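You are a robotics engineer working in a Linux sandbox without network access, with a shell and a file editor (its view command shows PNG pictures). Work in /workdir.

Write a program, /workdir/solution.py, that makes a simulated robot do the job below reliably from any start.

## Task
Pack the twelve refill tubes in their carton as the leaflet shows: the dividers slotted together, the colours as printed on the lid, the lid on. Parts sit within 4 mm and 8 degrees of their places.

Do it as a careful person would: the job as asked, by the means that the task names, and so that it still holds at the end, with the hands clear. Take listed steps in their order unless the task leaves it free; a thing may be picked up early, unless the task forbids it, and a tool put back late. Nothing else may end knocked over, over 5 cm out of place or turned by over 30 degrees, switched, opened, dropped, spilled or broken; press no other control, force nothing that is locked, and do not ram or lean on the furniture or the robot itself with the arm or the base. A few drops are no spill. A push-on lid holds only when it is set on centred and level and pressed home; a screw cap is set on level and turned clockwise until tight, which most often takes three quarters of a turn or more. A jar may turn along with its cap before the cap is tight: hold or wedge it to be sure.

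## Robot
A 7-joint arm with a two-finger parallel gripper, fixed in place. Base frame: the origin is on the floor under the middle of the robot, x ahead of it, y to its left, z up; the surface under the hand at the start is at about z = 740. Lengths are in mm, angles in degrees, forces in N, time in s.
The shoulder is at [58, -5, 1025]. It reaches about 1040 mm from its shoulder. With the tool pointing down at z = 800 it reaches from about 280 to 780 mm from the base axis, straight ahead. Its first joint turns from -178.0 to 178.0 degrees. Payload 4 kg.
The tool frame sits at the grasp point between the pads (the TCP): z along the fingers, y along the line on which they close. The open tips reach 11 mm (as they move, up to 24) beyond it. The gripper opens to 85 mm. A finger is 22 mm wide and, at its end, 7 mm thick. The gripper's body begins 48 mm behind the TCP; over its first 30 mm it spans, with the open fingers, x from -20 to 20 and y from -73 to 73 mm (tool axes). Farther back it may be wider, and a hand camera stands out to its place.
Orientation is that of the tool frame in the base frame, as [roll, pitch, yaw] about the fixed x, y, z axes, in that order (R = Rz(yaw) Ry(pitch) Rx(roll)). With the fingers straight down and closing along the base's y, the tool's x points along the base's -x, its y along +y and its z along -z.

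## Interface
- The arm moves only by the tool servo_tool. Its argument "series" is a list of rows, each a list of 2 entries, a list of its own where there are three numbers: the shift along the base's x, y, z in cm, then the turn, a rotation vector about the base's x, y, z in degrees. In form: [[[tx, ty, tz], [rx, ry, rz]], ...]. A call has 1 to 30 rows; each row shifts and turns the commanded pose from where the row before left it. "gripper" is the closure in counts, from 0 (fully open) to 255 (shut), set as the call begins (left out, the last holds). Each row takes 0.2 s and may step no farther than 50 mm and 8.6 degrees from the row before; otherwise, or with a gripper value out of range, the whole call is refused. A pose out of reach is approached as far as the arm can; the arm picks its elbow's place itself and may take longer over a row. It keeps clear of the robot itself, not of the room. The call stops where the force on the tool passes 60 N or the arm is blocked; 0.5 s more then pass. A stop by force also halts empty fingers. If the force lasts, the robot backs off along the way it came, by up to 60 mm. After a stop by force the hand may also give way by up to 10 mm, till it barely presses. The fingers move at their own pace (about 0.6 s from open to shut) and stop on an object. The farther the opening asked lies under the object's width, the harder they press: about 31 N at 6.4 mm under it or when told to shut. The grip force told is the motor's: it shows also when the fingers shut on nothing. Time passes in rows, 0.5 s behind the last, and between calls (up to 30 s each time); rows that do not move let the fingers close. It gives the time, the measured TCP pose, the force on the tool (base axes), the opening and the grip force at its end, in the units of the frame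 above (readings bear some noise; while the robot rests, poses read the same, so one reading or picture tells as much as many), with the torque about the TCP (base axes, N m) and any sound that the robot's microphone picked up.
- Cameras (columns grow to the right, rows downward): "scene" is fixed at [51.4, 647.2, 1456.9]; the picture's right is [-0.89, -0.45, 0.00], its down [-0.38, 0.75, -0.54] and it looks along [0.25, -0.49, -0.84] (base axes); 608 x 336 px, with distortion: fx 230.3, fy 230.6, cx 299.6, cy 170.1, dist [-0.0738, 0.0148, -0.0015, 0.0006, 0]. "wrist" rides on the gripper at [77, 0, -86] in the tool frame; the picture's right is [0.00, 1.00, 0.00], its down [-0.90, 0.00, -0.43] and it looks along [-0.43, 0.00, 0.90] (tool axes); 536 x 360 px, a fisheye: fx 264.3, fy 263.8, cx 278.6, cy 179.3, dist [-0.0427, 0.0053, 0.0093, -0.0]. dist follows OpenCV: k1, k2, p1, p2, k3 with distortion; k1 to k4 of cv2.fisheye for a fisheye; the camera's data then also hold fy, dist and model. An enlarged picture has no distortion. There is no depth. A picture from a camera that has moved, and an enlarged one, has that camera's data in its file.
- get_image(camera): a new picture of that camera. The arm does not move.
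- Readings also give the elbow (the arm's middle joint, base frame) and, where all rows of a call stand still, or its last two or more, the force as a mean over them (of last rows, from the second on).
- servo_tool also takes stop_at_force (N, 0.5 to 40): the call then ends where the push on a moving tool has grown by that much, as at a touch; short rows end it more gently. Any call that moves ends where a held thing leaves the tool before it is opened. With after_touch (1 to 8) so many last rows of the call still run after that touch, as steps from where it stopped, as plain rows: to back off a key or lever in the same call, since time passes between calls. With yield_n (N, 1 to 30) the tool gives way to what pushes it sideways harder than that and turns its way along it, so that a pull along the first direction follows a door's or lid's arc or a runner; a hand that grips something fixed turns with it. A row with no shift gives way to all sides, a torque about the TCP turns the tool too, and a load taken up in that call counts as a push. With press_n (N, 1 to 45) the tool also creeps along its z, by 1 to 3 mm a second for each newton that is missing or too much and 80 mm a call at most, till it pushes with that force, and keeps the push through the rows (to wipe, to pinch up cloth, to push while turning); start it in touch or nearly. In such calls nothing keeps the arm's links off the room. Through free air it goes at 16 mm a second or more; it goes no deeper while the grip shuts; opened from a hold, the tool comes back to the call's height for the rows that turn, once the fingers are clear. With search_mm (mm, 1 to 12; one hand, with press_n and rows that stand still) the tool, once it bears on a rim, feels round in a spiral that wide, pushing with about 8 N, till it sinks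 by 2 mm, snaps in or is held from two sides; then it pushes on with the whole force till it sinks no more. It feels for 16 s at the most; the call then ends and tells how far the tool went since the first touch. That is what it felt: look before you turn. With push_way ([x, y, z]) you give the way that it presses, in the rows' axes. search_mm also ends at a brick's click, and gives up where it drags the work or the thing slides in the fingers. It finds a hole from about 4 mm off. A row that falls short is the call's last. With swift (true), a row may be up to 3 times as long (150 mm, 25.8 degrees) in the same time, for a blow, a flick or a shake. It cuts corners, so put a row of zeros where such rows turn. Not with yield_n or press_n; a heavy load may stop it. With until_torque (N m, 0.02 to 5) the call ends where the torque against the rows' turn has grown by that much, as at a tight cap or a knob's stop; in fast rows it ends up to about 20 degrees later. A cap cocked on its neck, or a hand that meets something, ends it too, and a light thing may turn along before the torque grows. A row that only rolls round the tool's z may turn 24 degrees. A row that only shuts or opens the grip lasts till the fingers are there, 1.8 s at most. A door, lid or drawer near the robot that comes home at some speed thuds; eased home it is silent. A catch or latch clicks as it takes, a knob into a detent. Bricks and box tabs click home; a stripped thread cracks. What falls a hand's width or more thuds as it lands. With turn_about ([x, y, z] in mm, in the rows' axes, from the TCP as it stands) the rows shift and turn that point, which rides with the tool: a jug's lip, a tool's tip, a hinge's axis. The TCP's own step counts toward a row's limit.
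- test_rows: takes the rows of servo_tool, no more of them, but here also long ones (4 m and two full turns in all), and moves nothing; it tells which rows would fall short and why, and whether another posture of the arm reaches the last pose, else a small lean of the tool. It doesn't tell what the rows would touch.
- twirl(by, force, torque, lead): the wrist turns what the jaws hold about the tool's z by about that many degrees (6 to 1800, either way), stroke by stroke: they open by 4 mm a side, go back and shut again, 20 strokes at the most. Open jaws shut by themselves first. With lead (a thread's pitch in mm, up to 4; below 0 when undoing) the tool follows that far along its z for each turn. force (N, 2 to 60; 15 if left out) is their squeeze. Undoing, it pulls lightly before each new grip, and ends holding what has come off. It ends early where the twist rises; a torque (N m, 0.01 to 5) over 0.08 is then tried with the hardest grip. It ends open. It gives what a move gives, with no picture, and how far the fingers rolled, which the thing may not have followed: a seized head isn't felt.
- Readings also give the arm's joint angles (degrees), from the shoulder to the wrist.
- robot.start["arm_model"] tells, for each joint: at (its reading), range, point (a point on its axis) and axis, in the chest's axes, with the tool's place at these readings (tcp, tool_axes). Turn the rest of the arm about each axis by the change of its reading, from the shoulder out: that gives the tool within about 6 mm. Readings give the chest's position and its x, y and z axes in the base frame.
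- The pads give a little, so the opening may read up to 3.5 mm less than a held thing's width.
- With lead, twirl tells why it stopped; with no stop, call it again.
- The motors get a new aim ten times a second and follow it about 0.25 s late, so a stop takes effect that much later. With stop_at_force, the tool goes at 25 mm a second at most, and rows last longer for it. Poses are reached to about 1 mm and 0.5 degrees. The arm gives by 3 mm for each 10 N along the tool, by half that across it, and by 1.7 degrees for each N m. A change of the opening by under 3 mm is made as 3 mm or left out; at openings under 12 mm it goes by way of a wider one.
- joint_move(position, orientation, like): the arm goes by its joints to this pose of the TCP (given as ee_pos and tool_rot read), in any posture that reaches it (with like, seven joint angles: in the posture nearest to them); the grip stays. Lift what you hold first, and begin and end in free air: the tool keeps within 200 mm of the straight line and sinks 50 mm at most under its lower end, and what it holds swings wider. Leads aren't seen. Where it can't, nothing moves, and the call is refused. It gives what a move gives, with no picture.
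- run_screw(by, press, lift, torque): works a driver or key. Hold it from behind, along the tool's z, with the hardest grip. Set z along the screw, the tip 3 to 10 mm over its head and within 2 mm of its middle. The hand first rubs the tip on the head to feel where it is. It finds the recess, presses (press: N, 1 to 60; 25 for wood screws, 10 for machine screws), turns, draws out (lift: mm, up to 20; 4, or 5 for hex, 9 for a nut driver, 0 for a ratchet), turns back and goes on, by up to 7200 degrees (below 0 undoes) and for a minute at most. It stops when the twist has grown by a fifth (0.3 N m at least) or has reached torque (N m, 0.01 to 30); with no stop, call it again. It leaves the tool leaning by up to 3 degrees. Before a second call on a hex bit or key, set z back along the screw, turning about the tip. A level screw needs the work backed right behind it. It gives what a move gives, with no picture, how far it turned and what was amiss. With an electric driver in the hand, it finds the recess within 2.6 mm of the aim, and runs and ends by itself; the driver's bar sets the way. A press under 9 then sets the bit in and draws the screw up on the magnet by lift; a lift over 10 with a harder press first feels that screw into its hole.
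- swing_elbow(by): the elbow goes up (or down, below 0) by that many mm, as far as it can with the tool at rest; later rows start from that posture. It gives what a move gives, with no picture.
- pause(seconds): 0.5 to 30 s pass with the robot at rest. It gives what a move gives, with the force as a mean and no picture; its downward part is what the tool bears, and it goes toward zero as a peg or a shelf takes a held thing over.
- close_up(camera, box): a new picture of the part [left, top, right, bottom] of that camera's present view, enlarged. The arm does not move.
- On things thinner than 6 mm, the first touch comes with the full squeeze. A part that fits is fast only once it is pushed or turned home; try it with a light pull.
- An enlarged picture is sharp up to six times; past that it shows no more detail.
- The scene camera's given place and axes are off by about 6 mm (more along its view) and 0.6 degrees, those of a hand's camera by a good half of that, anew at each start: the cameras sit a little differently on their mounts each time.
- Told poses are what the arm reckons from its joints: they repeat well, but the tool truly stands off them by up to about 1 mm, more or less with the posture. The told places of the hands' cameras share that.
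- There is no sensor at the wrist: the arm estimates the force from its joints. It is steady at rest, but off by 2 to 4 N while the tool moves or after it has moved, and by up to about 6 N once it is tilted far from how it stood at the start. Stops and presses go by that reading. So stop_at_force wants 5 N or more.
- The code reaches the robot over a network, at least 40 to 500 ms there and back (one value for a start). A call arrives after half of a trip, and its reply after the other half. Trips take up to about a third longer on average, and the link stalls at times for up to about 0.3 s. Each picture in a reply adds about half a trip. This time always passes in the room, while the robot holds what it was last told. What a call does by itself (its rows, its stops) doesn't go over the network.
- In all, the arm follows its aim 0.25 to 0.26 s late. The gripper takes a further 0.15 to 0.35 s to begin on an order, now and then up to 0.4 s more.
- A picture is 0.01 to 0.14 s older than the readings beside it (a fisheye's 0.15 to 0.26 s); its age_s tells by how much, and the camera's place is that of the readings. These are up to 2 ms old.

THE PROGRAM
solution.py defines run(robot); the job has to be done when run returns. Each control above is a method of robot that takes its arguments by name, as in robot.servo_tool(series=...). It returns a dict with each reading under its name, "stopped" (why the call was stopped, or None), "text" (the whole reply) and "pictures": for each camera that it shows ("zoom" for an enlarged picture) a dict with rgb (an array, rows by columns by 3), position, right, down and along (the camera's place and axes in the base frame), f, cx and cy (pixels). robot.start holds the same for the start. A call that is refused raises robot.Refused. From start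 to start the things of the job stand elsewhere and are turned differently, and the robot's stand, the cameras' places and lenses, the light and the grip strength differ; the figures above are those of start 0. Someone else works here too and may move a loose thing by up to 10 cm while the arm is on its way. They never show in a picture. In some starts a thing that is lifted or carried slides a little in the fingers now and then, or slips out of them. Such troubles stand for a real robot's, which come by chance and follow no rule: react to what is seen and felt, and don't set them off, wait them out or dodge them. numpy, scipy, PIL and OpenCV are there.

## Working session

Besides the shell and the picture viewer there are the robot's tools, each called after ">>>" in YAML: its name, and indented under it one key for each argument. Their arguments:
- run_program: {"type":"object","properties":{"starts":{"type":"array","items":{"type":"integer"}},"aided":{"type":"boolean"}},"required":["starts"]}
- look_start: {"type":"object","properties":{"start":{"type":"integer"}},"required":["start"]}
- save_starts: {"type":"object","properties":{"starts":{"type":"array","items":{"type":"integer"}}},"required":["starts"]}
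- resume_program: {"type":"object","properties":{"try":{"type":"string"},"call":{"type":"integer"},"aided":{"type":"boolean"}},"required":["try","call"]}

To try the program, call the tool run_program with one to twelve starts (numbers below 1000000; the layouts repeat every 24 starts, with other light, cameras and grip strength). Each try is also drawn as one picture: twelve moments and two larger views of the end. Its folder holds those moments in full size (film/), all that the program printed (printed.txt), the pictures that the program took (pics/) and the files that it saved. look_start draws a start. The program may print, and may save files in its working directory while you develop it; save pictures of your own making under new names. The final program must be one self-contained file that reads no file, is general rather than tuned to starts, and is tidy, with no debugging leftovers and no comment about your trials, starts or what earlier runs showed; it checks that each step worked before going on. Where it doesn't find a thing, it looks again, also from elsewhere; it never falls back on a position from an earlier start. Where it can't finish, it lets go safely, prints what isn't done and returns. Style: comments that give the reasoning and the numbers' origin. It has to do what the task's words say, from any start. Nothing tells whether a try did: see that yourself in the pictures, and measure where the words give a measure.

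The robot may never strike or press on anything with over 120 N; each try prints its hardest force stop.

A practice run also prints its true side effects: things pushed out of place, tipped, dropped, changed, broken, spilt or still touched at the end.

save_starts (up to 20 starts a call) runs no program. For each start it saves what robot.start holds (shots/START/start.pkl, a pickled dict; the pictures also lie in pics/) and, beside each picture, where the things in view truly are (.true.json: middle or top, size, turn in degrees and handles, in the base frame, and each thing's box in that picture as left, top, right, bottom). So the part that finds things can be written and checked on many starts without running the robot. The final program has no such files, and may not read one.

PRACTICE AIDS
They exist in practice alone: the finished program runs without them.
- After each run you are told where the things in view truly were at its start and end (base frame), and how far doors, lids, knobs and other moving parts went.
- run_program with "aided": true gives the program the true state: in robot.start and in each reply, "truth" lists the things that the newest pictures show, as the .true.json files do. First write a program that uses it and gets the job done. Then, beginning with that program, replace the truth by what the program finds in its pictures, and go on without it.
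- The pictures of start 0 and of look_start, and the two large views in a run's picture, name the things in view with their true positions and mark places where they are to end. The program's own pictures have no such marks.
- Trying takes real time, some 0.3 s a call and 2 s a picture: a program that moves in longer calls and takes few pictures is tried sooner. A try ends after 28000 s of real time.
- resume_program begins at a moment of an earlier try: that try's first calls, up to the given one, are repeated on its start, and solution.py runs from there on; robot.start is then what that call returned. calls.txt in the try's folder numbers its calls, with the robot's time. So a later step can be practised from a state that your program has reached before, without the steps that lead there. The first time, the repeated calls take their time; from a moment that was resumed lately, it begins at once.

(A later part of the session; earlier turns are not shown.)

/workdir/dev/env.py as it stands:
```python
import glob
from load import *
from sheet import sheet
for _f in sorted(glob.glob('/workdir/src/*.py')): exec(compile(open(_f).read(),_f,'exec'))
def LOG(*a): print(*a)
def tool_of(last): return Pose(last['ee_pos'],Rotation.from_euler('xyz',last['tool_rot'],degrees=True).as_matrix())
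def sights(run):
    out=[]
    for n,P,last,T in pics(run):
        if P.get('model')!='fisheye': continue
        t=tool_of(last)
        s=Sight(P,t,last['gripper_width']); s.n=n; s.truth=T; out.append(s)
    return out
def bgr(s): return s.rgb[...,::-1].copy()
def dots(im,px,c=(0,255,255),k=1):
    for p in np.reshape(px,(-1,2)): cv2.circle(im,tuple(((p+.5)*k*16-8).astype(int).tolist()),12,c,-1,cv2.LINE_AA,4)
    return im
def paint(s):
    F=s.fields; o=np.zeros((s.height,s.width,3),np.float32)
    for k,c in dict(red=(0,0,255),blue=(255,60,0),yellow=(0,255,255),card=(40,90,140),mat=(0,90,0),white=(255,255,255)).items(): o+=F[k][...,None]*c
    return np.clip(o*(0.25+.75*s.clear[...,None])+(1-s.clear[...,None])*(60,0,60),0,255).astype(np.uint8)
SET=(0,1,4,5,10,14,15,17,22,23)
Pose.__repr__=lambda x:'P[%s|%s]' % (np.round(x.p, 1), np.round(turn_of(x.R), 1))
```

```bash
cd /workdir; cat src/j_bench.py
```

```text
# ---------------------------------------------------------------- what is on the table, and ways between

class Bench:
    """What is known of the table and the hand's load, and the poses and ways that keep the hand clear."""

    def __init__(self, reach):
        self.reach, self.table = reach, TABLE
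        self.carton, self.leaflet, self.lid = Carton(self), Leaflet(self), Lid(self)
        self.racks = Rack(self, 28.0, 79.0), Rack(self, 71.5, 18.0)
        self.dividers = [Divider(self, self.racks[0], SHORT, k * RACK_PITCH) for k in range(-2, 3)]
        self.dividers.append(Divider(self, self.racks[1], LONG, 0.0))
        self.tubes = [Tube(self, colour) for colour in COLOURS for _ in range(4)]
        self.parts = self.dividers + self.tubes + [self.lid]
        self.bare = self.brink = None
        self.held = self.grip = None
        self.forget_mishaps()

    def forget_mishaps(self):
        """They tell of the present part only: room to add over the carton, grips that failed, places where it stuck."""
        self.headroom, self.misses, self.stuck = 0.0, [], []

    def loose(self, colour=None):
        return [tube for tube in self.tubes if colour in (None, tube.colour) and not tube.packed]

    def packed_at(self, place):
        return any(part.packed and part.place is place for part in self.parts)

    def obstacles(self, *without):
        """Points on all else; a thing that is missed in a picture may yet be where it was."""
        things = [thing for thing in self.parts + [self.carton, self.leaflet, *self.racks]
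                  if thing.pose and not thing.lost and thing not in (self.held, *without)]
        return np.vstack([np.zeros((0, 3))] + [thing.now()(thing.shape) for thing in things])

    def note_mat(self, sights, plan):
        """Its outline, drawn in by 20 mm, and the bare spots in easy reach where something could be set down."""
        mat = plan.mean_under(plan.colour(sights, self.table, "mat"), sheet_of(30, 30), 0) > 0.8
        self.brink = ConvexHull(plan.xy[mat]).equations
        spots = plan.xy[::8, ::8][mat[::8, ::8]]
        self.bare = np.array([(*xy, self.table) for xy in spots if 400 < self.reach.polar(xy)[0] < 600]).reshape(-1, 3)

    def inset(self, points):
        """How far each point is inside that outline."""
        return -(points[..., :2] @ self.brink[:, :2].T + self.brink[:, 2]).max(-1)

    def free_spots(self, part, count=4):
        """The bare spots with most room, up to the 100 mm that a leaning hand needs; near ones first."""
        room = cKDTree(self.obstacles(part)[:, :2]).query(self.bare[:, :2])[0].clip(0, 100)
        spots = []
        for spot in self.bare[np.argsort(np.linalg.norm(self.bare - self.carton.pose.p, axis=1) / 8 - room)]:
            if len(spots) < count and all(np.linalg.norm(spot - other) > 60 for other in spots):
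                spots.append(spot)
        return spots

    def room(self, tool, opening, points):
        """The gap from the points to the hand and to the space between its pads; the fingertips may just
        touch the table."""
        boxes = hand_boxes(opening)
        boxes[[0, 1], 0, 1] *= -1
        near = points[np.linalg.norm(points - tool((0, 0, -90)), axis=1) < 200]
        return min(clearance(boxes, tool, near), lowest(boxes, tool) - self.table + 2)

    def skyline(self, *without):
        """The height of the carton's rim, or of a part that has fallen on it."""
        high = [part for part in self.parts if part.pose and part.pose.p[2] > self.table + RACKED + 3
                and not (part.packed or part.lost) and part not in (self.held, *without)]
        return max([self.table + CARTON[2] + self.headroom] + [part.pose(part.shape)[:, 2].max() for part in high])

    def raised(self, tool, opening, part=None, grip=None):
        """The pose straight above at which the hand passes 18 mm over the skyline, and its load 32 mm,
        as that may slide down by 23."""
        low = lowest(hand_boxes(opening), tool) - 18
        if part:
            low = min(low, lowest(part.body, tool * grip.inverse()) - 32)
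        return tool.shifted(UP * max(self.skyline(part) - low, 0))

    def lifted(self, tool, opening):
        """The same, with what the hand holds now."""
        return self.raised(tool, opening, self.held, self.grip)

    def strain(self, *tools):
        """A cost for postures near the arm's limits, infinite beyond them."""
        cost = 0.0
        for tool in tools:
            if not self.reach.allows(tool):
                return np.inf
            spare, _, twist, bend, roll = self.reach.posture(tool)
            straightness = 0.15 * max(25 - spare, 0) + 0.3 * max(25 - bend, 0)
            cost = max(cost, (roll / 105) ** 4 + (twist / 70) ** 4 + straightness)
        return cost

    def way_in(self, part, pose, grip):
        """Where the hand looks at a part from, where it begins the last stretch, and where it grips."""
        tool = pose * grip
        near = tool.shifted(30 * part.approach(pose, grip))
        return self.raised(near, grip.spread).shifted(UP * part.look_from), near, tool

    def around(self, part):
        """What the hand has to keep clear of when it takes a part; a racked one's grips allow for the rack."""
        return self.obstacles(part, *[part.rack] if isinstance(part, Divider) and part.racked else [])

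    def best_take(self, part, pose, grip, points, limit):
        """From which side to apply a grip, as (cost, grip); (limit, None) if no side costs less."""
        options = []
        for angle in part.turns(pose):
            turned = grip.at(Pose.flat(0, 0, 0, angle) * grip)
            if (pose * turned).R[2, 2] < -0.4 and self.reach.allows(pose * turned):
                way = self.way_in(part, pose, turned)
                missed = sum(np.exp(-apart(way[2], miss) / 30) for miss in self.misses)
                if missed < 2.2 or part.is_ready():     # a fallen one is better moved than tried a fourth time
                    cost = self.strain(*way, self.raised(way[2], grip.width, part, turned)) + 16 * missed
                    options.append((cost, turned, way))
        best = (limit, None)
        for cost, turned, way in sorted(options, key=lambda option: option[0]):
            if cost >= best[0]:
                break
            gap = min(self.room(tool, grip.spread, points) for tool in way[1:])
            cost += 1.5 * max(7 - gap, 0)
            if gap > 0.5 and cost < best[0]:
                best = (cost, turned)
        return best

    def best_put(self, part, grip, targets, drop, limit=np.inf):
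        """How to set a held part on one of the targets, as (cost, the target as the part is turned for it, the
        height over it, `drop` at most, at which the fingers still have room to open)."""
        points, options = self.obstacles(part), []
        for target in targets:
            for turned in (spun(target, angle) for angle in part.turns(target)):
                tool = turned * grip
                if tool.R[2, 2] < -0.2 and self.reach.allows(tool):
                    options.append((self.strain(tool, self.raised(tool, grip.width, part, grip)), turned))
        best = (limit, None, None)
        for cost, target in sorted(options, key=lambda option: option[0]):
            def fits(height):
                return self.room((target * grip).shifted(UP * height), grip.release, points) > 1.5
            heights = [height for height in np.arange(drop, -0.1, -1) if cost + 0.5 * height < best[0]]
            if heights and fits(heights[0]):
                height = heights[bisect_left(heights, True, key=lambda height: not fits(height)) - 1]
                best = (cost + 0.5 * height, target, height)
        return best

    def plan(self, part, pose, targets, drop):
        """The grip that serves best both to take the part from a pose and to put it on one of the targets."""
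        points = self.around(part) if pose is part.pose else self.obstacles(part)
        least, best = np.inf, None
        for cost, grip in sorted(part.grips(pose), key=lambda option: option[0]):
            if cost >= least:
                break
            taking, turned = self.best_take(part, pose, grip, points, least - cost)
            if turned:
                putting, target, _ = self.best_put(part, part.settled(turned), targets, drop, least - cost - taking)
                if target:
                    least, best = cost + taking + putting, turned
        LOG('plan', part.name, pose, least, best and np.round(lean_and_yaw(best.R)[0]), best and best.p)
        return best

    def rests(self, part):
        """Lists of places to set a part down, each with the drop it allows: first those from which it can be
        packed, then those from which it can be brought to the first, then any."""
        ready, halfway = part.rests()
        yield ready, 1.0
        points = self.obstacles(part)
        yield [pose for pose in halfway
               if clearance(part.body, pose, points) > -1 and self.plan(part, pose, ready, 1.0)], 9.0
        yield part.asides(), 9.0

    def frees(self, part, shift):
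        """Whether the part could be gripped and lifted after a shift. A flat divider may have slid under one that
        overhangs its rack, and would lift that out."""
        pose, points = part.pose.shifted(shift), self.obstacles(part)
        over = [other.pose(other.shape) for other in self.dividers if other.racked and other.pose and other is not part]
        flat = np.ptp(part.corners()[:, 2]) < 8
        if over and flat and clearance(part.body, pose.shifted(UP * 12), np.vstack(over)) < 3:
            return False
        return any(self.best_take(part, pose, grip, points, np.inf)[1] for _, grip in part.grips(pose))

    def best_touch(self, part, shift):
        """The hand's pose with its shut tips on top of a part, and the stroke that it can make from there toward
        the shift; (None, None) if there is none."""
        points, own, boxes, best = self.obstacles(part), part.pose(part.shape), hand_boxes(0), (np.inf, None, None)
        options = [(off + cost, top, *way) for (off, top), (cost, *way) in product(part.tops(), part.strokes(shift))]
        for cost, top, axes, stroke in sorted(options, key=lambda option: option[0]):
            tool = Grip(Pose(top - axes[:, 2] * tip_reach(0), axes), 0, 0, 0).down_to(top[2])
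            if cost >= best[0] or min(self.room(tool.shifted(UP * 12 + by), 0, points) for by in (0, stroke)) < 0:
                continue
            while clearance(boxes, tool, own) < -0.5:
                tool = tool.shifted(UP)
            gap = min(self.room(pose, 0, points) for pose in (tool, tool.shifted(stroke)))
            cost += self.strain(tool, tool.shifted(stroke), self.raised(tool, 0)) + 1.5 * max(7 - gap, 0)
            if gap > 0.5 and cost < best[0]:
                best = (cost, tool, stroke)
        return best[1:]

    def gap_after(self, part, shift, points):
        """The room round a part after a shift; None if it would run into something or come near the table's edge."""
        gaps = [clearance(part.body, part.pose.shifted(share * shift), points) for share in np.linspace(0, 1, 8)]
        centre = part.corners().mean(0)
        if min(gaps) > min(gaps[0], 5) - 2 and self.inset(centre + shift) > min(self.inset(centre), 25) - 1:
            return gaps[-1]
        return None

    def on_rack(self, part):
        return any(clearance(rack.body, rack.pose, part.pose(part.shape)) < 4 for rack in self.racks if rack.pose)

    def ways_out(self, part):
        """Level shifts to drag a part by: first those that free it, and of them those toward room and easy reach.
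        A rack that it touches may come along, and has to stay within 50 mm."""
        points, centre, options = self.obstacles(part), part.corners().mean(0), []
        for length, angle in product((30,) if self.on_rack(part) else (70, 30), range(0, 360, 15)):
            shift = length * heading(self.carton.pose.yaw + angle)
            gap = self.gap_after(part, shift, points)
            if gap is not None:
                stretch = abs(self.reach.polar(centre + shift)[0] - 550)
                options.append((stretch * length / 70 - min(gap, 40) - length, shift))
        shifts = [shift for _, shift in sorted(options, key=lambda option: option[0])]
        yield from (shift for shift in shifts[:12] if self.frees(part, shift))
        yield from shifts

    def best_shove(self, part):
        """Where the shut fingertips begin and end a push on a fallen part; None if there is no room.
        Best is a push that frees it, as by a finger's width past its neighbours; then one that takes it right
        off what it lies on."""
        points, own, boxes = self.obstacles(part), part.pose(part.shape), hand_boxes(0)
        azimuth, best = self.reach.polar(part.pose.p)[1], (np.inf, None)
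        for axis, length in part.pushes():
            way = unit(part.pose.R @ axis * (1, 1, 0))
            end = part.pose(part.body[0].mean(0) - axis * part.body[0, 1])
            if self.gap_after(part, way * length, points) is None:
                continue
            worth = 15 if length > 100 else 0 if self.frees(part, way * length) else 60 - length
            leans = [(0, 0), *product((20, 40), (azimuth, bearing(way) - 90, bearing(way) + 90))]
            for aside, low, yaw, (lean, toward) in product((0, -8, 8, -16, 16), (12, 6, 1), range(0, 360, 90), leans):
                axes = hand_axes(bearing(way) + yaw, lean, toward)
                tips = end + aside * np.cross(UP, way)
                tool = Grip(Pose(tips - axes[:, 2] * tip_reach(0), axes), 0, 0, 0).down_to(end[2] - low)
                strain = self.strain(tool, tool.shifted(way * length), self.raised(tool, 0))
                cost = worth + 0.3 * (abs(aside) + lean - low) + strain
                if cost < best[0] and clearance(boxes, tool, own) < -3:
                    back = next(by for by in range(100) if clearance(boxes, tool.shifted(-way * by), own) > 0)
                    path = [tool.shifted(way * (by - back)) for by in np.linspace(-6, length, 8)]
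                    gap = min(self.room(pose, 0, points) for pose in path)
                    if gap > 1 and cost + max(5 - gap, 0) < best[0]:
                        best = (cost + max(5 - gap, 0), (path[0], path[-1]))
        LOG('shove', part.pose, best[0], *(best[1] or ()))
        return best[1]

    def pouring(self, grip, part):
        """The hand's poses that tip the carton endwise over a free spot, by 115 to 135 degrees, and that spot;
        (None, None) if there is no room. A divider reaches up to 140 mm from the spot when it has landed, and
        must not lie where the carton is set back."""
        carton, points, best = self.carton, self.obstacles(self.carton, part), (np.inf, None, None)
        spots = [spot for spot in self.free_spots(part, 40) if clearance(carton.body, carton.pose, [spot]) > 150]
        start = np.degrees(np.arcsin(grip.R[2, 0]))
        for (rank, spot), yaw, by in product(enumerate(spots[:8]), range(0, 360, 10), (135, 125, 115)):
            turns = (hand_axes(yaw, lean, yaw) for lean in start - np.sign(start) * np.linspace(0, by, 21))
            way = [self.raised(Pose(spot + axes @ grip.R.T @ grip.p, axes), grip.width, carton, grip) for axes in turns]
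            cost = 2 * rank + 135 - by + self.strain(*way) + 0.3 * max(120 - self.inset(spot), 0)
            if cost < best[0] and all(self.room(tool, grip.width, points) > 15
                                      and clearance(carton.body, tool * grip.inverse(), points) > 15 for tool in way):
                best = (cost, way, spot)
        LOG('pouring', best[0], best[2], best[1] and (best[1][-1] * grip.inverse()).tilt)
        return best[1:]

    def gap_to_all(self, opening):
        """A function that gives, for a raised pose of the hand, the gap that it and its load keep to all else."""
        part, grip = self.held, self.grip
        points = self.obstacles(part)
        tall = points[points[:, 2] > self.table + CARTON[2] + 5]

        def gap(tool):
            load = clearance(part.body, tool * grip.inverse(), tall) if part else np.inf
            return min(self.room(tool, opening, points), load)
        return gap

    def outlook(self, radius, azimuth):
        """The hand's pose for a wide view. The camera looks 25 degrees back along the hand; the lean swings it
        outward. Nearer than 380 mm the upper arm would stand upright, where joints 1 and 3 line up; higher, or
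        farther to the left, the forearm would meet the post on the robot's stand."""
        azimuth = np.clip(azimuth, -110, 100)
        lean, height = (np.interp(radius, (380, 540), span) for span in ((0, 35), (280, 320)))
        return Pose(self.reach.point(max(radius, 380), azimuth, self.table + height), hand_axes(azimuth, lean, azimuth))

    def viewpoint(self, sights):
        """A new place near the last sight's from which a side and an end of the carton will show past the load."""
        sight, gap = sights[-1], self.gap_to_all(sights[-1].opening)
        rims = [self.carton.pose(edges.points) for edges in carton_outline()]

        def cost(shift):
            seen = [sight.sees(rim - shift).sum() for rim in rims]
            return np.linalg.norm(shift) / 15 - min(sum(seen[:2]), 50) - 3 * min(max(seen[2:]), 20)

        ticks = range(-180, 181, 30)
        spots = (sight.tool.shifted(shift) for shift in sorted(product(ticks, ticks, (0, 40)), key=cost))
        return next((spot for spot in spots if all(np.linalg.norm(spot.p - s.tool.p) > 50 for s in sights)
                     and self.reach.allows(spot, 3) and gap(spot) > 12), sight.tool)

    def way_across(self, arm, start, end):
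        """Poses between two raised ones; drawn in toward the robot where the leaflet is in the way, and higher
        where a leaning hand would come into line with the forearm."""
        gap = self.gap_to_all(arm.opening)

        def detour(tool, inward, upward):
            radius, azimuth = self.reach.polar(tool.p)
            height = max(tool.p[2], min(tool.p[2] + upward, self.table + 320))
            return Pose(self.reach.point(max(radius - inward, min(radius, 420)), azimuth, height), tool.R)

        wanted, ways = min(15.0, gap(start), gap(end)) - 1, []
        for by in sorted(product((0, 50, 100, 170, 250), (0, 70, 150, 230)), key=sum):
            a, b = detour(start, *by), detour(end, *by)
            poses = [self.lifted(tool, arm.opening) for tool in arm.way(a, b)]
            if any(by):
                poses = arm.way(start, a, arc=False) + poses + arm.way(b, end, arc=False)
            fault = sum(not self.reach.allows(tool, 3) for tool in poses) + max(wanted - min(map(gap, poses)), 0)
            ways.append((fault, poses))
            if not fault:
                break
        if min(w[0] for w in ways): LOG('way fault', [round(float(w[0]), 1) for w in ways])
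        return min(ways, key=lambda way: way[0])[1]
```

```bash
cd /workdir; awk '/^class Part/,/^class Carton/' src/i_parts.py; cat dev/h3.sh; cat dev/far.py
```

```text
class Part(Thing):
    """A thing to be handled. `places` are where its kind goes, in the carton's frame, and `play` how far off
    it can be while in one. The fingers may be made to let go `drop` short of it, and a touch that comes
    earlier than `leeway` means that it has missed. When it falls it ends near one of its `postures`, and
    by the carton or no farther off than `strays_by`; it is then believed in from a likeness of `likely` on."""
    place = None
    look_from, strays_by, likely = 10.0, 250.0, 0.3

    def turns(self, pose):
        """The turns about its own z that leave it the same."""
        return (0, 180)

    def settled(self, grip):
        """The grip as it is once the fingers have closed."""
        return grip

    def depth_to_spare(self, grip):
        """How far short of a grip the fingers may be stopped, by something lying beside it, and still take it."""
        return 0.0

    def approach(self, pose, grip):
        """The way from which the hand comes for the last 30 mm."""
        return UP

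    def is_ready(self):
        return stands(self.pose)

    def steady(self):
        """Whether it lies so that, if it is missed, it will have been moved and not upset."""
        return False

    def astray(self):
        """Out of its usual place, where it may be in the way or be upset."""
        return not self.is_ready() or self.bench.carton.covers(self.pose.p)

    def rank(self, place):
        """Parts nearest the carton go first, so that none is carried over the others."""
        return np.linalg.norm(self.pose.p - self.bench.carton.pose.p)

    def off(self, place):
        return np.abs((self.bench.carton.pose * place).local(self.pose.p))

    def sits(self, place):
        return self.known and self.pose.tilt < 3 and (self.off(place) < self.play).all()

    def tops(self):
        """Points that fingertips may rest over to slide it along, each with a cost."""
        return [(0.0, self.pose(self.body[0].mean(0)))]

    def strokes(self, shift):
        """Ways to slide it, as (cost, the hand's axes, the stroke). The hand leans outward for more reach, or
        away from what the part is drawn off."""
        towards = self.bench.reach.polar(self.pose.p)[1], bearing(-shift)
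        for yaw, (lean, toward) in product(range(0, 360, 15), [(0, 0), *product(range(10, 61, 10), towards)]):
            yield 0.5 * lean, hand_axes(bearing(shift) + yaw, lean, toward), shift

    def pushes(self):
        """Ways to push it once it has fallen, as (one of its own axes, how far)."""
        return []

    def asides(self):
        """Poses to let go of it in when nothing better can be reached, to be taken anew from where it falls."""
        return []

    def from_above(self, sight):
        """Its pose as it shows just before it is taken; None if it is not there."""
        return self.confirm([sight], self.pose)

    def in_hand(self, sight, believed):
        """Where it is in the fingers, if a picture tells that better than the way it was taken."""
        return None

    def face_shown(self, eyes):
        return 1.0

    def candidates(self, sight, random, count=8000):
        """Strewn on its colour, in and near its postures, on the table and up to the rim's height over it."""
        table, half = self.bench.table, np.ptp(self.body[0], axis=0) / 2
        pixels = np.argwhere(sight.fields[self.colour] * sight.clear > 0.6)[:, ::-1]
        spots = sight.on_level(pixels, table + 25)[:, :2]
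        strayed, by_carton = (np.linalg.norm(spots - thing.pose.p[:2], axis=1) for thing in (self, self.bench.carton))
        pixels = pixels[(strayed < self.strays_by) | (by_carton < 200)]
        if not len(pixels):
            return []
        axes = jolted(random.choice(self.postures, count), random.uniform(0, 360, (count, 1)) * UP)
        axes = jolted(axes, random.normal(0, 20, (count, 3)) * random.integers(0, 2, (count, 1)))
        heights = table + np.abs(axes[:, 2]) @ half + random.uniform(-35, CARTON[2], count).clip(0)
        return zip(sight.on_level(random.choice(pixels, count), heights), axes)

    def lookalikes(self):
        return []

    def at_rest(self, sights, pose):
        """A fallen one's fitted pose, put right where the pictures leave it open."""
        return pose

    def bared(self, sight):
        """A copy of the sight without the things that look like it."""
        return sight.without([thing.corners(margin=1.0) for thing in self.lookalikes()
                              if thing is not self and thing.pose and not thing.lost])

    def grounded(self, pose, within):
        """On the table or the carton's floor, unless it is higher than that by more than `within`."""
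        gap = lowest(self.body, pose) - self.bench.table - FLOOR * self.bench.carton.covers(pose.p)
        return pose.shifted(-UP * gap) if gap < within else pose

    def search_fallen(self, sights, look_round):
        self.search_places(sights)
        if not self.known:
            self.search_anyhow(sights, look_round)

    def search_places(self, sights):
        """It may have fallen into one of the carton's free places."""
        for place in self.places:
            if not self.known and not self.bench.packed_at(place):
                self.note(self.confirm(sights, self.bench.carton.pose * place))

    def search_anyhow(self, sights, look_round):
        """Looks for it in any pose: first in these sights, then from close by."""
        guesses, score = hunt([self.bared(sight) for sight in sights], self, self.bench.carton)
        LOG('hunt', self.name, *guesses[:1], score)
        if score >= self.likely - 0.05:
            sights = look_round(guesses[0](self.body[0].mean(0)), 45)
            for rack in self.bench.racks:
                rack.refresh(sights)
            self.note(self.as_fallen(sights))

    def as_fallen(self, sights):
        """Its pose, however it lies, from close sights; None if they do not show it. A fit that has lost much of
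        the likeness has slid onto other edges, unless nearly all of its own agree."""
        sights = [self.bared(sight) for sight in sights]
        guesses, score = hunt(sights, self, self.bench.carton)
        LOG('hunt', self.name, *guesses[:1], score)
        if score > self.likely:
            pose, agree, visible = self.best_match(sights, guesses, FREE)
            kept = self.likeness(sights, pose) / score
            LOG('fallen', pose, agree, visible, kept)
            if agree.sum() >= max(30, (0.5 if kept > 0.6 else 0.9) * visible.sum()):
                return self.grounded(self.at_rest(sights, pose), 4)
        return None

    def likeness(self, sights, pose):
        return likeness(sights, self, self.bench.carton, pose.p[None], pose.R[None])[0]


class Carton(Part):
cd /workdir; sh dev/build.sh; sed "s/SEED/${1:-0}/" dev/far.py >> solution.py; python3 -c "import ast;ast.parse(open('solution.py').read())"

# ======== development only: lets tubes fall far out, to practise the recovery
def _pack(k):
    b, arm = k.bench, k.arm
    k.survey()
    rng = np.random.default_rng(int(k.robot.start['pictures']['wrist']['rgb'].sum() % 10000) + SEED)
    for place in (Tube.places[0], Tube.places[5], Tube.places[8]):
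        for _ in range(3000):
            near_leaflet = b.leaflet.pose and rng.random() < 0.7
            if near_leaflet: spot = b.leaflet.pose([rng.choice([-1, 1]) * (LEAFLET[0] + rng.uniform(45, 110)), rng.uniform(-60, 40), 0]) if rng.random() < 0.6 else b.leaflet.pose([rng.uniform(-1, 1) * LEAFLET[0], -rng.uniform(50, 80), 0])
            else: spot = k.reach.point(rng.uniform(700, 830), k.reach.polar(b.carton.pose.p)[1] + rng.uniform(-45, 20), 0)
            spot[2] = b.table
            r, az = k.reach.polar(spot)
            tubes = [t for t in b.loose() if t.known and stands(t.pose)]
            tube = tubes[rng.integers(len(tubes))]
            if not 690 < r < 840 or b.inset(spot) < 50 or cKDTree(b.obstacles(tube)[:, :2]).query(spot[:2])[0] < 40: continue
            target = b.grounded(Pose(spot, turn((0, 0, rng.uniform(0, 360))) @ turn((0, 42, 0)))) if 0 else tube.grounded(Pose(spot, turn((0, 0, rng.uniform(0, 360))) @ turn((0, 42, 0))), np.inf)
            grip = b.plan(tube, tube.pose, [target], 9.0)
            if grip: break
        try:
            k.take(tube, grip)
            _, target, h = b.best_put(tube, b.grip, [target], 9.0)
            k.travel(b.raised(target * b.grip, b.grip.width, tube, b.grip))
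            k.feel((target * b.grip).shifted(UP * (h + 3)))
            k.let_go(target)
            LOG('DROP', tube.name, target, r)
            tube.pose, tube.lost = target.shifted(np.append(rng.uniform(-40, 40, 2), 60)), True
            arm.grip(0)
        except Trouble as t: print('harness', t)
        n = k.robot.n
        k.install([tube], place)
        print('RECOVERED', tube.name, round(r), k.robot.n - n)
Packer.pack = _pack
_ga = Rec.__getattr__
def _lim(s, name):
    if s.n > 330 and name == 'get_image': raise Impasse('LIMIT')
    return _ga(s, name)
Rec.__getattr__ = _lim
def _run2(robot, _r=run):
    import builtins
    out = []
    old = builtins.print
    builtins.print = lambda *a: out.append(' '.join(map(str, a)))
    try: _r(robot)
    finally:
        builtins.print = old
        import itertools; print(" | ".join(k + (" x%d" % n if (n := len(list(g))) > 1 else "") for k, g in itertools.groupby(l for l in out if not l.startswith("Not packed"))))
run = _run2
```

```bash
cd /workdir; for s in 303 304 306 310; do echo == $s; grep -n -i "SLIDE\|shove\|Again\|DROP\|TAKE \|plan " runs/081_start$s/log.txt | cut -c1-230 | head -50; done; cat dev/t87.py; cat dev/raw.py
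```

```text
== 303
55:plan yellow tube P[[654.7 143.3 770.4]|[0. 0. 0.]] inf None None
56:plan red tube P[[564.4 339.4 770.4]|[0. 0. 0.]] 6.2 [  0. -20.   0.] [-4.01 -6.95 24.05]
75:DROP red tube P[[689.5 478.6 773.4]|[ 23.   37.6 -60. ]] 790.5
120:SLIDE red tube [-20.2  -22.18   0.  ] [-20.2  -22.18   0.  ] P[[706.4 474.6 799.5]|[-161.   -47.2  -25.3]] (array([  5.18, -19.32,   0.  ]), 32.66659804055678)
129:PRINT Again: the red tube could not be taken where it lay
174:plan red tube P[[720.7 483.7 756.4]|[ 38.6  83.9 -38.6]] inf None None
175:plan red tube P[[164.2 388.7 756.4]|[ 80.2  61.5 -80.2]] inf None None
176:plan red tube P[[164.2 388.7 756.4]|[ 110.4   29.6 -110.4]] 14.4 [  0. -60.   0.] [-15.12  -0.    20.73]
177:plan red tube P[[164.2 388.7 756.4]|[ 46.7  80.9 -46.7]] inf None None
178:plan red tube P[[404.2 208.7 756.4]|[ 109.7   30.6 -109.7]] inf None None
179:plan red tube P[[404.2 208.7 756.4]|[-120.    14.5  120. ]] 14.4 [  0. -60.   0.] [-15.12  -0.    20.73]
180:plan red tube P[[404.2 208.7 756.4]|[ 79.3  62.2 -79.3]] 14.4 [  0. -60.   0.] [-15.12  -0.    20.73]
181:plan red tube P[[204.2 468.7 756.4]|[ 81.7  60.3 -81.7]] inf None None
182:plan red tube P[[204.2 468.7 756.4]|[ 111.7   27.7 -111.7]] 10.4 [-0. 60.  0.] [-15.12   0.    20.73]
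183:plan red tube P[[204.2 468.7 756.4]|[ 48.3  80.3 -48.3]] 21.8 [  0. -50.   0.] [-13.38  -0.    -0.78]
184:plan red tube P[[304.2 348.7 756.4]|[ 94.2  49.  -94.2]] inf None None
185:plan red tube P[[304.2 348.7 756.4]|[ 122.1   10.7 -122.1]] inf None None
186:plan red tube P[[304.2 348.7 756.4]|[ 61.9  73.7 -61.9]] inf None None
187:plan red tube P[[720.7 483.7 756.4]|[ 38.6  83.9 -38.6]] 31.1 [-90.  -0.   0.] [-11.04  -6.37   0.  ]
188:TAKE red tube P[[720.7 483.7 756.4]|[ 38.6  83.9 -38.6]] False
198:plan red tube P[[164.2 388.7 756.4]|[ 80.2  61.5 -80.2]] inf None None
199:plan red tube P[[164.2 388.7 756.4]|[ 110.4   29.6 -110.4]] 14.4 [  0. -60.   0.] [-15.12  -0.    20.73]
200:plan red tube P[[164.2 388.7 756.4]|[ 46.7  80.9 -46.7]] inf None None
201:plan red tube P[[404.2 208.7 756.4]|[ 109.7   30.6 -109.7]] inf None None
202:plan red tube P[[404.2 208.7 756.4]|[-120.    14.5  120. ]] 14.4 [  0. -60.   0.] [-15.12  -0.    20.73]
203:plan red tube P[[404.2 208.7 756.4]|[ 79.3  62.2 -79.3]] 14.4 [  0. -60.   0.] [-15.12  -0.    20.73]
204:plan red tube P[[204.2 468.7 756.4]|[ 81.7  60.3 -81.7]] inf None None
205:plan red tube P[[204.2 468.7 756.4]|[ 111.7   27.7 -111.7]] 10.4 [-0. 60.  0.] [-15.12   0.    20.73]
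206:plan red tube P[[204.2 468.7 756.4]|[ 48.3  80.3 -48.3]] 21.8 [  0. -50.   0.] [-13.38  -0.    -0.78]
207:plan red tube P[[304.2 348.7 756.4]|[ 94.2  49.  -94.2]] inf None None
208:plan red tube P[[304.2 348.7 756.4]|[ 122.1   10.7 -122.1]] inf None None
209:plan red tube P[[304.2 348.7 756.4]|[ 61.9  73.7 -61.9]] inf None None
265:plan red tube P[[406.8 208.  756.4]|[ 78.9  62.5 -78.9]] 14.0 [  0. -60.   0.] [-15.12  -0.    20.73]
266:TAKE red tube P[[406.8 208.  756.4]|[ 78.9  62.5 -78.9]] False
292:plan red tube P[[165.3 387.5 770.4]|[0. 0. 0.]] 15.3 [0. 0. 0.] [ 0.    0.   25.46]
293:TAKE red tube P[[165.3 387.5 770.4]|[0. 0. 0.]] True
328:plan yellow tube P[[383.1 305.2 770.4]|[0. 0. 0.]] inf None None
329:plan red tube P[[516.8 379.3 770.4]|[0. 0. 0.]] inf None None
330:plan red tube P[[640.1 309.5 770.4]|[0. 0. 0.]] inf None None
331:plan yellow tube P[[488.4 323.2 770.4]|[0. 0. 0.]] 0.44 [0. 0. 0.] [ 0.    0.   25.46]
349:DROP yellow tube P[[796.9 358.9 773.4]|[  0.2 -42.    0.5]] 819.5
394:plan yellow tube P[[787.4 284.3 756.4]|[  1. -90.   1.]] 4.2 [-0. 50.  0.] [13.38  0.   11.22]
395:TAKE yellow tube P[[787.4 284.3 756.4]|[  1. -90.   1.]] False
420:plan yellow tube P[[164.3 390.8 770.4]|[  0.   0. 180.]] 15.1 [0. 0. 0.] [ 0.    0.   25.46]
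421:TAKE yellow tube P[[164.3 390.8 770.4]|[  0.   0. 180.]] True
454:plan red tube P[[517.1 378.6 770.4]|[0. 0. 0.]] 18.6 [  0. -50.   0.] [  8.99 -15.56  17.08]
474:DROP red tube P[[665.1 449.9 773.4]|[-29.6 -34.7 -77. ]] 753.8
516:plan red tube P[[706.4 461.6 756.4]|[-69.6 -69.1 -69.6]] inf None None
517:plan red tube P[[164.2 388.7 756.4]|[ 80.2  61.5 -80.2]] inf None None
518:plan red tube P[[164.2 388.7 756.4]|[ 110.4   29.6 -110.4]] 14.4 [  0. -60.   0.] [-15.12  -0.    20.73]
== 304
60:plan red tube P[[561.7  15.  770.4]|[0. 0. 0.]] 2.5 [0. 0. 0.] [ 0.    0.   25.46]
79:DROP red tube P[[725.7 334.4 773.4]|[ 20.1 -38.7  52.4]] 745.1
124:plan red tube P[[714.4 318.1 756.4]|[ 42.9 -82.4  42.9]] 5.9 [-0. 60.  0.] [15.12  0.   20.73]
125:TAKE red tube P[[714.4 318.1 756.4]|[ 42.9 -82.4  42.9]] False
146:plan red tube P[[187.9 403.5 770.4]|[  0.   0. 180.]] 15.3 [0. 0. 0.] [ 0.    0.   25.46]
147:TAKE red tube P[[187.9 403.5 770.4]|[  0.   0. 180.]] True
180:plan red tube P[[390.5 260.4 770.4]|[0. 0. 0.]] inf None None
181:plan blue tube P[[440.6 573.2 770.4]|[0. 0. 0.]] inf None None
182:plan yellow tube P[[578.  406.2 770.4]|[0. 0. 0.]] inf None None
183:plan yellow tube P[[329.4 315.  770.4]|[0. 0. 0.]] inf None None
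184:plan yellow tube P[[560.4 165.7 770.4]|[0. 0. 0.]] 14.1 [ -0. -30.   0.] [-7.54  8.99 22.32]
204:DROP yellow tube P[[669.8 366.2 773.4]|[-38.2  29.4  99.5]] 711.5
250:plan yellow tube P[[727.8 376.8 756.4]|[-63.7  72.7  63.7]] inf None None
251:plan yellow tube P[[525.7 303.7 756.4]|[ 108.5   32.2 -108.5]] inf None None
252:plan yellow tube P[[525.7 303.7 756.4]|[-121.    12.6  121. ]] 10.0 [  0. -70.   0.] [-16.41  -0.     5.97]
253:plan yellow tube P[[525.7 303.7 756.4]|[ 78.   63.2 -78. ]] 6.6 [  0. -50.   0.] [-13.38  -0.    11.22]
254:plan yellow tube P[[505.7 243.7 756.4]|[ 111.2   28.4 -111.2]] inf None None
255:plan yellow tube P[[505.7 243.7 756.4]|[-118.5   17.   118.5]] 9.7 [-0. 60.  0.] [-15.12   0.    20.73]
256:plan yellow tube P[[505.7 243.7 756.4]|[ 81.1  60.8 -81.1]] 7.5 [  0. -50.   0.] [-13.38  -0.    11.22]
257:plan yellow tube P[[185.7 403.7 756.4]|[ 81.8  60.2 -81.8]] inf None None
258:plan yellow tube P[[185.7 403.7 756.4]|[ 111.8   27.5 -111.8]] 9.0 [  0. -50.   0.] [-13.38  -0.    11.22]
259:plan yellow tube P[[185.7 403.7 756.4]|[ 48.5  80.2 -48.5]] 10.0 [  0. -60.   0.] [-15.12  -0.     8.73]
260:plan yellow tube P[[465.7 183.7 756.4]|[ 113.8   24.6 -113.8]] inf None None
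261:plan yellow tube P[[465.7 183.7 756.4]|[-116.    21.1  116. ]] 9.4 [  0. -60.   0.] [-15.12  -0.     8.73]
262:plan yellow tube P[[465.7 183.7 756.4]|[ 84.2  58.2 -84.2]] 8.6 [  0. -50.   0.] [-13.38  -0.    11.22]
263:plan yellow tube P[[727.8 376.8 756.4]|[-63.7  72.7  63.7]] 19.3 [ -0. 110.   0.] [-16.41   0.     6.03]
264:TAKE yellow tube P[[727.8 376.8 756.4]|[-63.7  72.7  63.7]] False
276:plan yellow tube P[[525.7 303.7 756.4]|[ 108.5   32.2 -108.5]] inf None None
277:plan yellow tube P[[525.7 303.7 756.4]|[-121.    12.6  121. ]] 10.0 [  0. -70.   0.] [-16.41  -0.     5.97]
278:plan yellow tube P[[525.7 303.7 756.4]|[ 78.   63.2 -78. ]] 6.6 [  0. -50.   0.] [-13.38  -0.    11.22]
279:plan yellow tube P[[505.7 243.7 756.4]|[ 111.2   28.4 -111.2]] inf None None
280:plan yellow tube P[[505.7 243.7 756.4]|[-118.5   17.   118.5]] 9.7 [-0. 60.  0.] [-15.12   0.    20.73]
281:plan yellow tube P[[505.7 243.7 756.4]|[ 81.1  60.8 -81.1]] 7.5 [  0. -50.   0.] [-13.38  -0.    11.22]
282:plan yellow tube P[[185.7 403.7 756.4]|[ 81.8  60.2 -81.8]] inf None None
283:plan yellow tube P[[185.7 403.7 756.4]|[ 111.8   27.5 -111.8]] 9.0 [  0. -50.   0.] [-13.38  -0.    11.22]
284:plan yellow tube P[[185.7 403.7 756.4]|[ 48.5  80.2 -48.5]] 10.0 [  0. -60.   0.] [-15.12  -0.     8.73]
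285:plan yellow tube P[[465.7 183.7 756.4]|[ 113.8   24.6 -113.8]] inf None None
286:plan yellow tube P[[465.7 183.7 756.4]|[-116.    21.1  116. ]] 9.4 [  0. -60.   0.] [-15.12  -0.     8.73]
287:plan yellow tube P[[465.7 183.7 756.4]|[ 84.2  58.2 -84.2]] 8.6 [  0. -50.   0.] [-13.38  -0.    11.22]
345:plan yellow tube P[[185.4 402.5 756.4]|[ 111.8   27.6 -111.8]] 9.2 [  0. -50.   0.] [-13.38  -0.    11.22]
346:TAKE yellow tube P[[185.4 402.5 756.4]|[ 111.8   27.6 -111.8]] False
369:plan yellow tube P[[505.1 284.7 770.4]|[  0.   0. 180.]] 15.2 [0. 0. 0.] [ 0.    0.   25.46]
370:TAKE yellow tube P[[505.1 284.7 770.4]|[  0.   0. 180.]] True
404:plan blue tube P[[440.6 573.2 770.4]|[0. 0. 0.]] 4.5 [  0. -10.   0.] [-2.04 -3.53 25.11]
422:DROP blue tube P[[746.3 370.6 773.4]|[ 27.3  35.8 -71.1]] 780.1
464:SLIDE blue tube [-20.9   21.52   0.  ] [-20.9   21.52   0.  ] P[[771.4 373.6 799.8]|[153.6  87.2  31.1]] (array([-10.44, -17.06,   0.  ]), 59.161345175547)
473:PRINT Again: the blue tube could not be taken where it lay
514:SLIDE blue tube [ 8.19 28.86  0.  ] [ 8.19 28.86  0.  ] P[[781.6 389.5 800. ]|[-161.3    1.2  -37.9]] (array([ 14.63, -26.19,   0.  ]), -0.8381024275602249)
522:PRINT Again: the blue tube could not be taken where it lay
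564:plan blue tube P[[826.1 426.8 756.4]|[ 46.8  80.9 -46.8]] inf None None
== 306
51:plan red tube P[[479.5 103.7 771.2]|[0. 0. 0.]] 4.2 [0. 0. 0.] [ 0.    0.   25.46]
70:DROP red tube P[[743.9 355.3 774.2]|[  61.8    4.4 -161. ]] 770.8
116:plan red tube P[[721.4 352.5 757.2]|[ 122.5    9.9 -122.5]] 17.3 [  0. -70.   0.] [-16.41  -0.    -6.03]
117:TAKE red tube P[[721.4 352.5 757.2]|[ 122.5    9.9 -122.5]] False
140:plan red tube P[[487.6  36.1 771.2]|[  0.   0. 180.]] 15.3 [0. 0. 0.] [ 0.    0.   25.46]
141:TAKE red tube P[[487.6  36.1 771.2]|[  0.   0. 180.]] True
176:plan yellow tube P[[689.3 272.9 771.2]|[0. 0. 0.]] 19.4 [  0. -30.   0.] [-7.54 -8.99 32.32]
195:DROP yellow tube P[[773.3 393.9 774.2]|[ 28.2  35.3 -73.4]] 814.9
239:plan yellow tube P[[796.1 390.5 757.2]|[ 58.   75.8 -58. ]] inf None None
240:plan yellow tube P[[208.1 375.3 757.2]|[ 84.8  57.7 -84.8]] inf None None
241:plan yellow tube P[[208.1 375.3 757.2]|[ 114.4   23.7 -114.4]] 11.7 [  0. -60.   0.] [-15.12  -0.     8.73]
242:plan yellow tube P[[208.1 375.3 757.2]|[ 51.7  78.8 -51.7]] 11.7 [  0. -60.   0.] [-15.12  -0.     8.73]
243:plan yellow tube P[[488.1  15.3 757.2]|[ 126.2    2.2 -126.2]] inf None None
244:plan yellow tube P[[488.1  15.3 757.2]|[-102.2   40.2  102.2]] 10.3 [  0. -50.   0.] [-13.38  -0.    11.22]
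245:plan yellow tube P[[488.1  15.3 757.2]|[ 99.5  43.3 -99.5]] 10.3 [  0. -50.   0.] [-13.38  -0.    11.22]
246:plan yellow tube P[[148.1 395.3 757.2]|[ 78.4  62.9 -78.4]] inf None None
247:plan yellow tube P[[148.1 395.3 757.2]|[ 108.9   31.7 -108.9]] 11.7 [  0. -60.   0.] [-15.12  -0.     8.73]
248:plan yellow tube P[[148.1 395.3 757.2]|[ 44.9  81.7 -44.9]] 11.7 [  0. -60.   0.] [-15.12  -0.     8.73]
249:plan yellow tube P[[268.1 355.3 757.2]|[ 91.   52.1 -91. ]] inf None None
250:plan yellow tube P[[268.1 355.3 757.2]|[ 119.5   15.3 -119.5]] 10.6 [  0. -50.   0.] [-13.38  -0.    11.22]
251:plan yellow tube P[[268.1 355.3 757.2]|[ 58.4  75.6 -58.4]] 13.0 [  0. -70.   0.] [-16.41  -0.     5.97]
252:plan yellow tube P[[796.1 390.5 757.2]|[ 58.   75.8 -58. ]] 23.0 [-90.  -0.   0.] [-11.04  -6.37   0.  ]
253:TAKE yellow tube P[[796.1 390.5 757.2]|[ 58.   75.8 -58. ]] False
263:plan yellow tube P[[208.1 375.3 757.2]|[ 84.8  57.7 -84.8]] inf None None
264:plan yellow tube P[[208.1 375.3 757.2]|[ 114.4   23.7 -114.4]] 11.7 [  0. -60.   0.] [-15.12  -0.     8.73]
265:plan yellow tube P[[208.1 375.3 757.2]|[ 51.7  78.8 -51.7]] 11.7 [  0. -60.   0.] [-15.12  -0.     8.73]
266:plan yellow tube P[[488.1  15.3 757.2]|[ 126.2    2.2 -126.2]] inf None None
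267:plan yellow tube P[[488.1  15.3 757.2]|[-102.2   40.2  102.2]] 10.3 [  0. -50.   0.] [-13.38  -0.    11.22]
268:plan yellow tube P[[488.1  15.3 757.2]|[ 99.5  43.3 -99.5]] 10.3 [  0. -50.   0.] [-13.38  -0.    11.22]
269:plan yellow tube P[[148.1 395.3 757.2]|[ 78.4  62.9 -78.4]] inf None None
270:plan yellow tube P[[148.1 395.3 757.2]|[ 108.9   31.7 -108.9]] 11.7 [  0. -60.   0.] [-15.12  -0.     8.73]
271:plan yellow tube P[[148.1 395.3 757.2]|[ 44.9  81.7 -44.9]] 11.7 [  0. -60.   0.] [-15.12  -0.     8.73]
272:plan yellow tube P[[268.1 355.3 757.2]|[ 91.   52.1 -91. ]] inf None None
273:plan yellow tube P[[268.1 355.3 757.2]|[ 119.5   15.3 -119.5]] 10.6 [  0. -50.   0.] [-13.38  -0.    11.22]
274:plan yellow tube P[[268.1 355.3 757.2]|[ 58.4  75.6 -58.4]] 13.0 [  0. -70.   0.] [-16.41  -0.     5.97]
326:plan yellow tube P[[489.   14.5 757.2]|[ 99.9  42.8 -99.9]] 10.5 [  0. -50.   0.] [-13.38  -0.    11.22]
327:TAKE yellow tube P[[489.   14.5 757.2]|[ 99.9  42.8 -99.9]] False
354:plan yellow tube P[[487.7  16.5 771.2]|[  0.   0. 180.]] 15.3 [0. 0. 0.] [ 0.    0.   25.46]
355:TAKE yellow tube P[[487.7  16.5 771.2]|[  0.   0. 180.]] True
389:plan blue tube P[[622.7  -9.2 771.2]|[0. 0. 0.]] inf None None
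390:plan blue tube P[[622.7  -9.2 771.2]|[0. 0. 0.]] 10.7 [  0. -30.   0.] [ -5.87 -10.16  22.32]
409:DROP blue tube P[[333.4 764.3 774.2]|[ 12.1  40.8 -31.4]] 811.8
451:SLIDE blue tube [-27.92  10.98   0.  ] [-27.92  10.98   0.  ] P[[367.  803.5 799.1]|[ 54.  163.9  46.2]] (array([-28.9 ,  -8.05,   0.  ]), 143.52259566444988)
459:PRINT Again: the blue tube could not be taken where it lay
500:SLIDE blue tube [-29.66  -4.5    0.  ] [-29.66  -4.5    0.  ] P[[366.7 818.6 799.3]|[ -71.9 -149.5  -60.1]] (array([-34.35, -20.5 ,   0.  ]), 128.62293335469886)
509:PRINT Again: the blue tube could not be taken where it lay
550:SLIDE blue tube [-23.44 -18.72   0.  ] [-23.44 -18.72   0.  ] P[[367.  833.8 800. ]|[ -88.3 -135.   -57.2]] (array([-27.71, -28.85,   0.  ]), 113.61942985186914)
560:PRINT Again: the blue tube could not be taken where it lay
602:plan blue tube P[[376.8 863.4 757.2]|[ 17.9  88.7 -17.9]] inf None None
603:plan blue tube P[[208.1 375.3 757.2]|[ 84.8  57.7 -84.8]] inf None None
== 310
50:plan red tube P[[439.8 263.3 769.9]|[0. 0. 0.]] 6.3 [  0. -10.   0.] [-4.07 -0.   25.11]
68:DROP red tube P[[721.8 459.9 772.9]|[ -9.6 -41.3 -24.9]] 806.0
114:plan red tube P[[702.2 468.3 755.9]|[-20.3 -88.3 -20.3]] inf None None
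115:plan red tube P[[364.  304.5 755.9]|[ 100.8   41.8 -100.8]] inf None None
116:plan red tube P[[364.  304.5 755.9]|[ 127.3    0.  -127.3]] 9.4 [  0. -50.   0.] [-13.38  -0.    11.22]
117:plan red tube P[[364.  304.5 755.9]|[ 69.3  69.3 -69.3]] 9.4 [  0. -50.   0.] [-13.38  -0.    11.22]
118:plan red tube P[[464.  304.5 755.9]|[ 106.    35.5 -106. ]] inf None None
119:plan red tube P[[464.  304.5 755.9]|[-123.1    8.6  123.1]] 8.0 [  0. -50.   0.] [-13.38  -0.    11.22]
120:plan red tube P[[464.  304.5 755.9]|[ 75.1  65.3 -75.1]] 9.7 [-0. 60.  0.] [-15.12   0.    20.73]
121:plan red tube P[[244.  404.5 755.9]|[ 86.9  55.9 -86.9]] inf None None
122:plan red tube P[[244.  404.5 755.9]|[ 116.1   21.  -116.1]] 9.1 [  0. -50.   0.] [-13.38  -0.    11.22]
123:plan red tube P[[244.  404.5 755.9]|[ 53.9  77.8 -53.9]] 9.1 [  0. -50.   0.] [-13.38  -0.    11.22]
124:plan red tube P[[564.  244.5 755.9]|[ 112.9   25.9 -112.9]] inf None None
125:plan red tube P[[564.  244.5 755.9]|[-116.9   19.7  116.9]] 8.7 [  0. -60.   0.] [-15.12  -0.     8.73]
126:plan red tube P[[564.  244.5 755.9]|[ 83.1  59.2 -83.1]] 12.1 [  0. -60.   0.] [-15.12  -0.    -3.27]
127:plan red tube P[[702.2 468.3 755.9]|[-20.3 -88.3 -20.3]] 22.4 [90. -0.  0.] [11.97 -4.36  0.  ]
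128:TAKE red tube P[[702.2 468.3 755.9]|[-20.3 -88.3 -20.3]] False
139:plan red tube P[[364.  304.5 755.9]|[ 100.8   41.8 -100.8]] inf None None
140:plan red tube P[[364.  304.5 755.9]|[ 127.3    0.  -127.3]] 9.4 [  0. -50.   0.] [-13.38  -0.    11.22]
141:plan red tube P[[364.  304.5 755.9]|[ 69.3  69.3 -69.3]] 9.4 [  0. -50.   0.] [-13.38  -0.    11.22]
142:plan red tube P[[464.  304.5 755.9]|[ 106.    35.5 -106. ]] inf None None
143:plan red tube P[[464.  304.5 755.9]|[-123.1    8.6  123.1]] 8.0 [  0. -50.   0.] [-13.38  -0.    11.22]
144:plan red tube P[[464.  304.5 755.9]|[ 75.1  65.3 -75.1]] 9.7 [-0. 60.  0.] [-15.12   0.    20.73]
145:plan red tube P[[244.  404.5 755.9]|[ 86.9  55.9 -86.9]] inf None None
146:plan red tube P[[244.  404.5 755.9]|[ 116.1   21.  -116.1]] 9.1 [  0. -50.   0.] [-13.38  -0.    11.22]
147:plan red tube P[[244.  404.5 755.9]|[ 53.9  77.8 -53.9]] 9.1 [  0. -50.   0.] [-13.38  -0.    11.22]
148:plan red tube P[[564.  244.5 755.9]|[ 112.9   25.9 -112.9]] inf None None
149:plan red tube P[[564.  244.5 755.9]|[-116.9   19.7  116.9]] 8.7 [  0. -60.   0.] [-15.12  -0.     8.73]
150:plan red tube P[[564.  244.5 755.9]|[ 83.1  59.2 -83.1]] 12.1 [  0. -60.   0.] [-15.12  -0.    -3.27]
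208:plan red tube P[[363.8 299.6 755.9]|[  0.1 -90.    0.1]] 9.6 [  0. -50.   0.] [13.38 -0.   11.22]
209:TAKE red tube P[[363.8 299.6 755.9]|[  0.1 -90.    0.1]] False
233:plan red tube P[[564.9 245.4 769.9]|[0. 0. 0.]] 15.4 [0. 0. 0.] [ 0.    0.   25.46]
234:TAKE red tube P[[564.9 245.4 769.9]|[0. 0. 0.]] True
269:plan yellow tube P[[613.7 545.4 769.9]|[0. 0. 0.]] inf None None
270:plan blue tube P[[655.6 323.3 769.9]|[0. 0. 0.]] 26.2 [ -0. -20.   0.] [-6.95 -4.01 41.05]
287:DROP blue tube P[[467.5 656.8 772.9]|[ 17.8  39.4 -46.3]] 772.9
331:SLIDE blue tube [29.79 -3.57  0.  ] [29.79 -3.57  0.  ] P[[487.3 639.2 798.9]|[-141.   -95.4  -27.8]] (array([ -4.14, -19.57,   0.  ]), 68.17410858221419)
339:PRINT Again: the blue tube could not be taken where it lay
383:plan blue tube P[[520.5 669.  755.9]|[ 14.4  89.2 -14.4]] inf None None
384:plan blue tube P[[364.  304.5 755.9]|[ 100.8   41.8 -100.8]] inf None None
385:plan blue tube P[[364.  304.5 755.9]|[ 127.3    0.  -127.3]] 9.4 [  0. -50.   0.] [-13.38  -0.    11.22]
386:plan blue tube P[[364.  304.5 755.9]|[ 69.3  69.3 -69.3]] 9.4 [  0. -50.   0.] [-13.38  -0.    11.22]
387:plan blue tube P[[464.  304.5 755.9]|[ 106.    35.5 -106. ]] inf None None
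388:plan blue tube P[[464.  304.5 755.9]|[-123.1    8.6  123.1]] 8.0 [  0. -50.   0.] [-13.38  -0.    11.22]
389:plan blue tube P[[464.  304.5 755.9]|[ 75.1  65.3 -75.1]] 9.7 [-0. 60.  0.] [-15.12   0.    20.73]
390:plan blue tube P[[244.  404.5 755.9]|[ 86.9  55.9 -86.9]] inf None None
391:plan blue tube P[[244.  404.5 755.9]|[ 116.1   21.  -116.1]] 9.1 [  0. -50.   0.] [-13.38  -0.    11.22]
392:plan blue tube P[[244.  404.5 755.9]|[ 53.9  77.8 -53.9]] 9.1 [  0. -50.   0.] [-13.38  -0.    11.22]
393:plan blue tube P[[564.  244.5 755.9]|[ 112.9   25.9 -112.9]] inf None None
394:plan blue tube P[[564.  244.5 755.9]|[-116.9   19.7  116.9]] 8.7 [  0. -60.   0.] [-15.12  -0.     8.73]
from raw import *
import re,time,raw as RW
from multiprocessing import Pool
import builtins
def one(s):
    run=f'080_start{s}'; L=open(f'/workdir/runs/{run}/log.txt').read(); L=L[L.rindex('DROP'):]
    out=[]
    for j in (0,-1):
        pos=[m.start() for m in re.finditer('^SLIDE',L,re.M)][j]
        n=int(re.findall(r'#(\d+) ',L[pos:])[0])
        import env; env.LOG=RW.LOG=lambda *a:None
        k=twin(run,n); b=k.bench; t=[t for t in b.tubes if t.pose and not stands(t.pose)][0]
        r,az=k.reach.polar(t.pose.p); t0=time.time(); res='none'
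        if b.frees(t,np.zeros(3)):
            res='frees only'
            for i,(targets,drop) in enumerate(b.rests(t)):
                g=b.plan(t,t.pose,targets,drop)
                if g: res=f'list {i} width {g.width} lean {np.round(lean_and_yaw((t.pose*g).R)[0])}'; break
        out.append(f'{s} r {r:.0f} cap-dir {wrap(bearing(t.pose.R[:,2])-az):.0f} leaflet {np.round(b.leaflet.pose.local(t.pose.p))} -> {res} {time.time()-t0:.1f}s')
    return '\n'.join(out)
print('\n'.join(Pool(4).map(one,(300,301,303,304,305,306,310,311))))
# sights from the pictures of a run made with the clean build
from env import *
import json
exec(open('/workdir/dev/rec.py').read().split('class Rec:')[0].replace("_f = open('log.txt', 'w')","_f=sys.stdout"))
class Rb: pass
def twin(run,n):
    """a packer in the state of a logged run on the same start"""
    C=calls(run); rb=Rb(); rb.start=C[0][3]; k=Packer(rb)
    _restore(k,[r for m,_,_,r in C if m>=n and r.get('state')][0]['state'])
    _,P,last,_=[p for p in pics(run) if p[1].get('model')=='fisheye'][0]
    k.cam=tool_of(last).inverse()*Pose(P['position'],Rotation.from_matrix(np.column_stack([P['right'],P['down'],P['along']])).as_matrix())
    return k
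def raw(k,run,i,opening=0):
    d=json.load(open(f'/workdir/runs/{run}/pics/{i:03d}_wrist.json')); d['rgb']=cv2.imread(f'/workdir/runs/{run}/pics/{i:03d}_wrist.png')[...,::-1].copy()
    c=Pose(d['position'],Rotation.from_matrix(np.column_stack([d['right'],d['down'],d['along']])).as_matrix())
    s=Sight(d,c*k.cam.inverse(),opening,k.mat).remount(k.mount); s.n=i; return s
```

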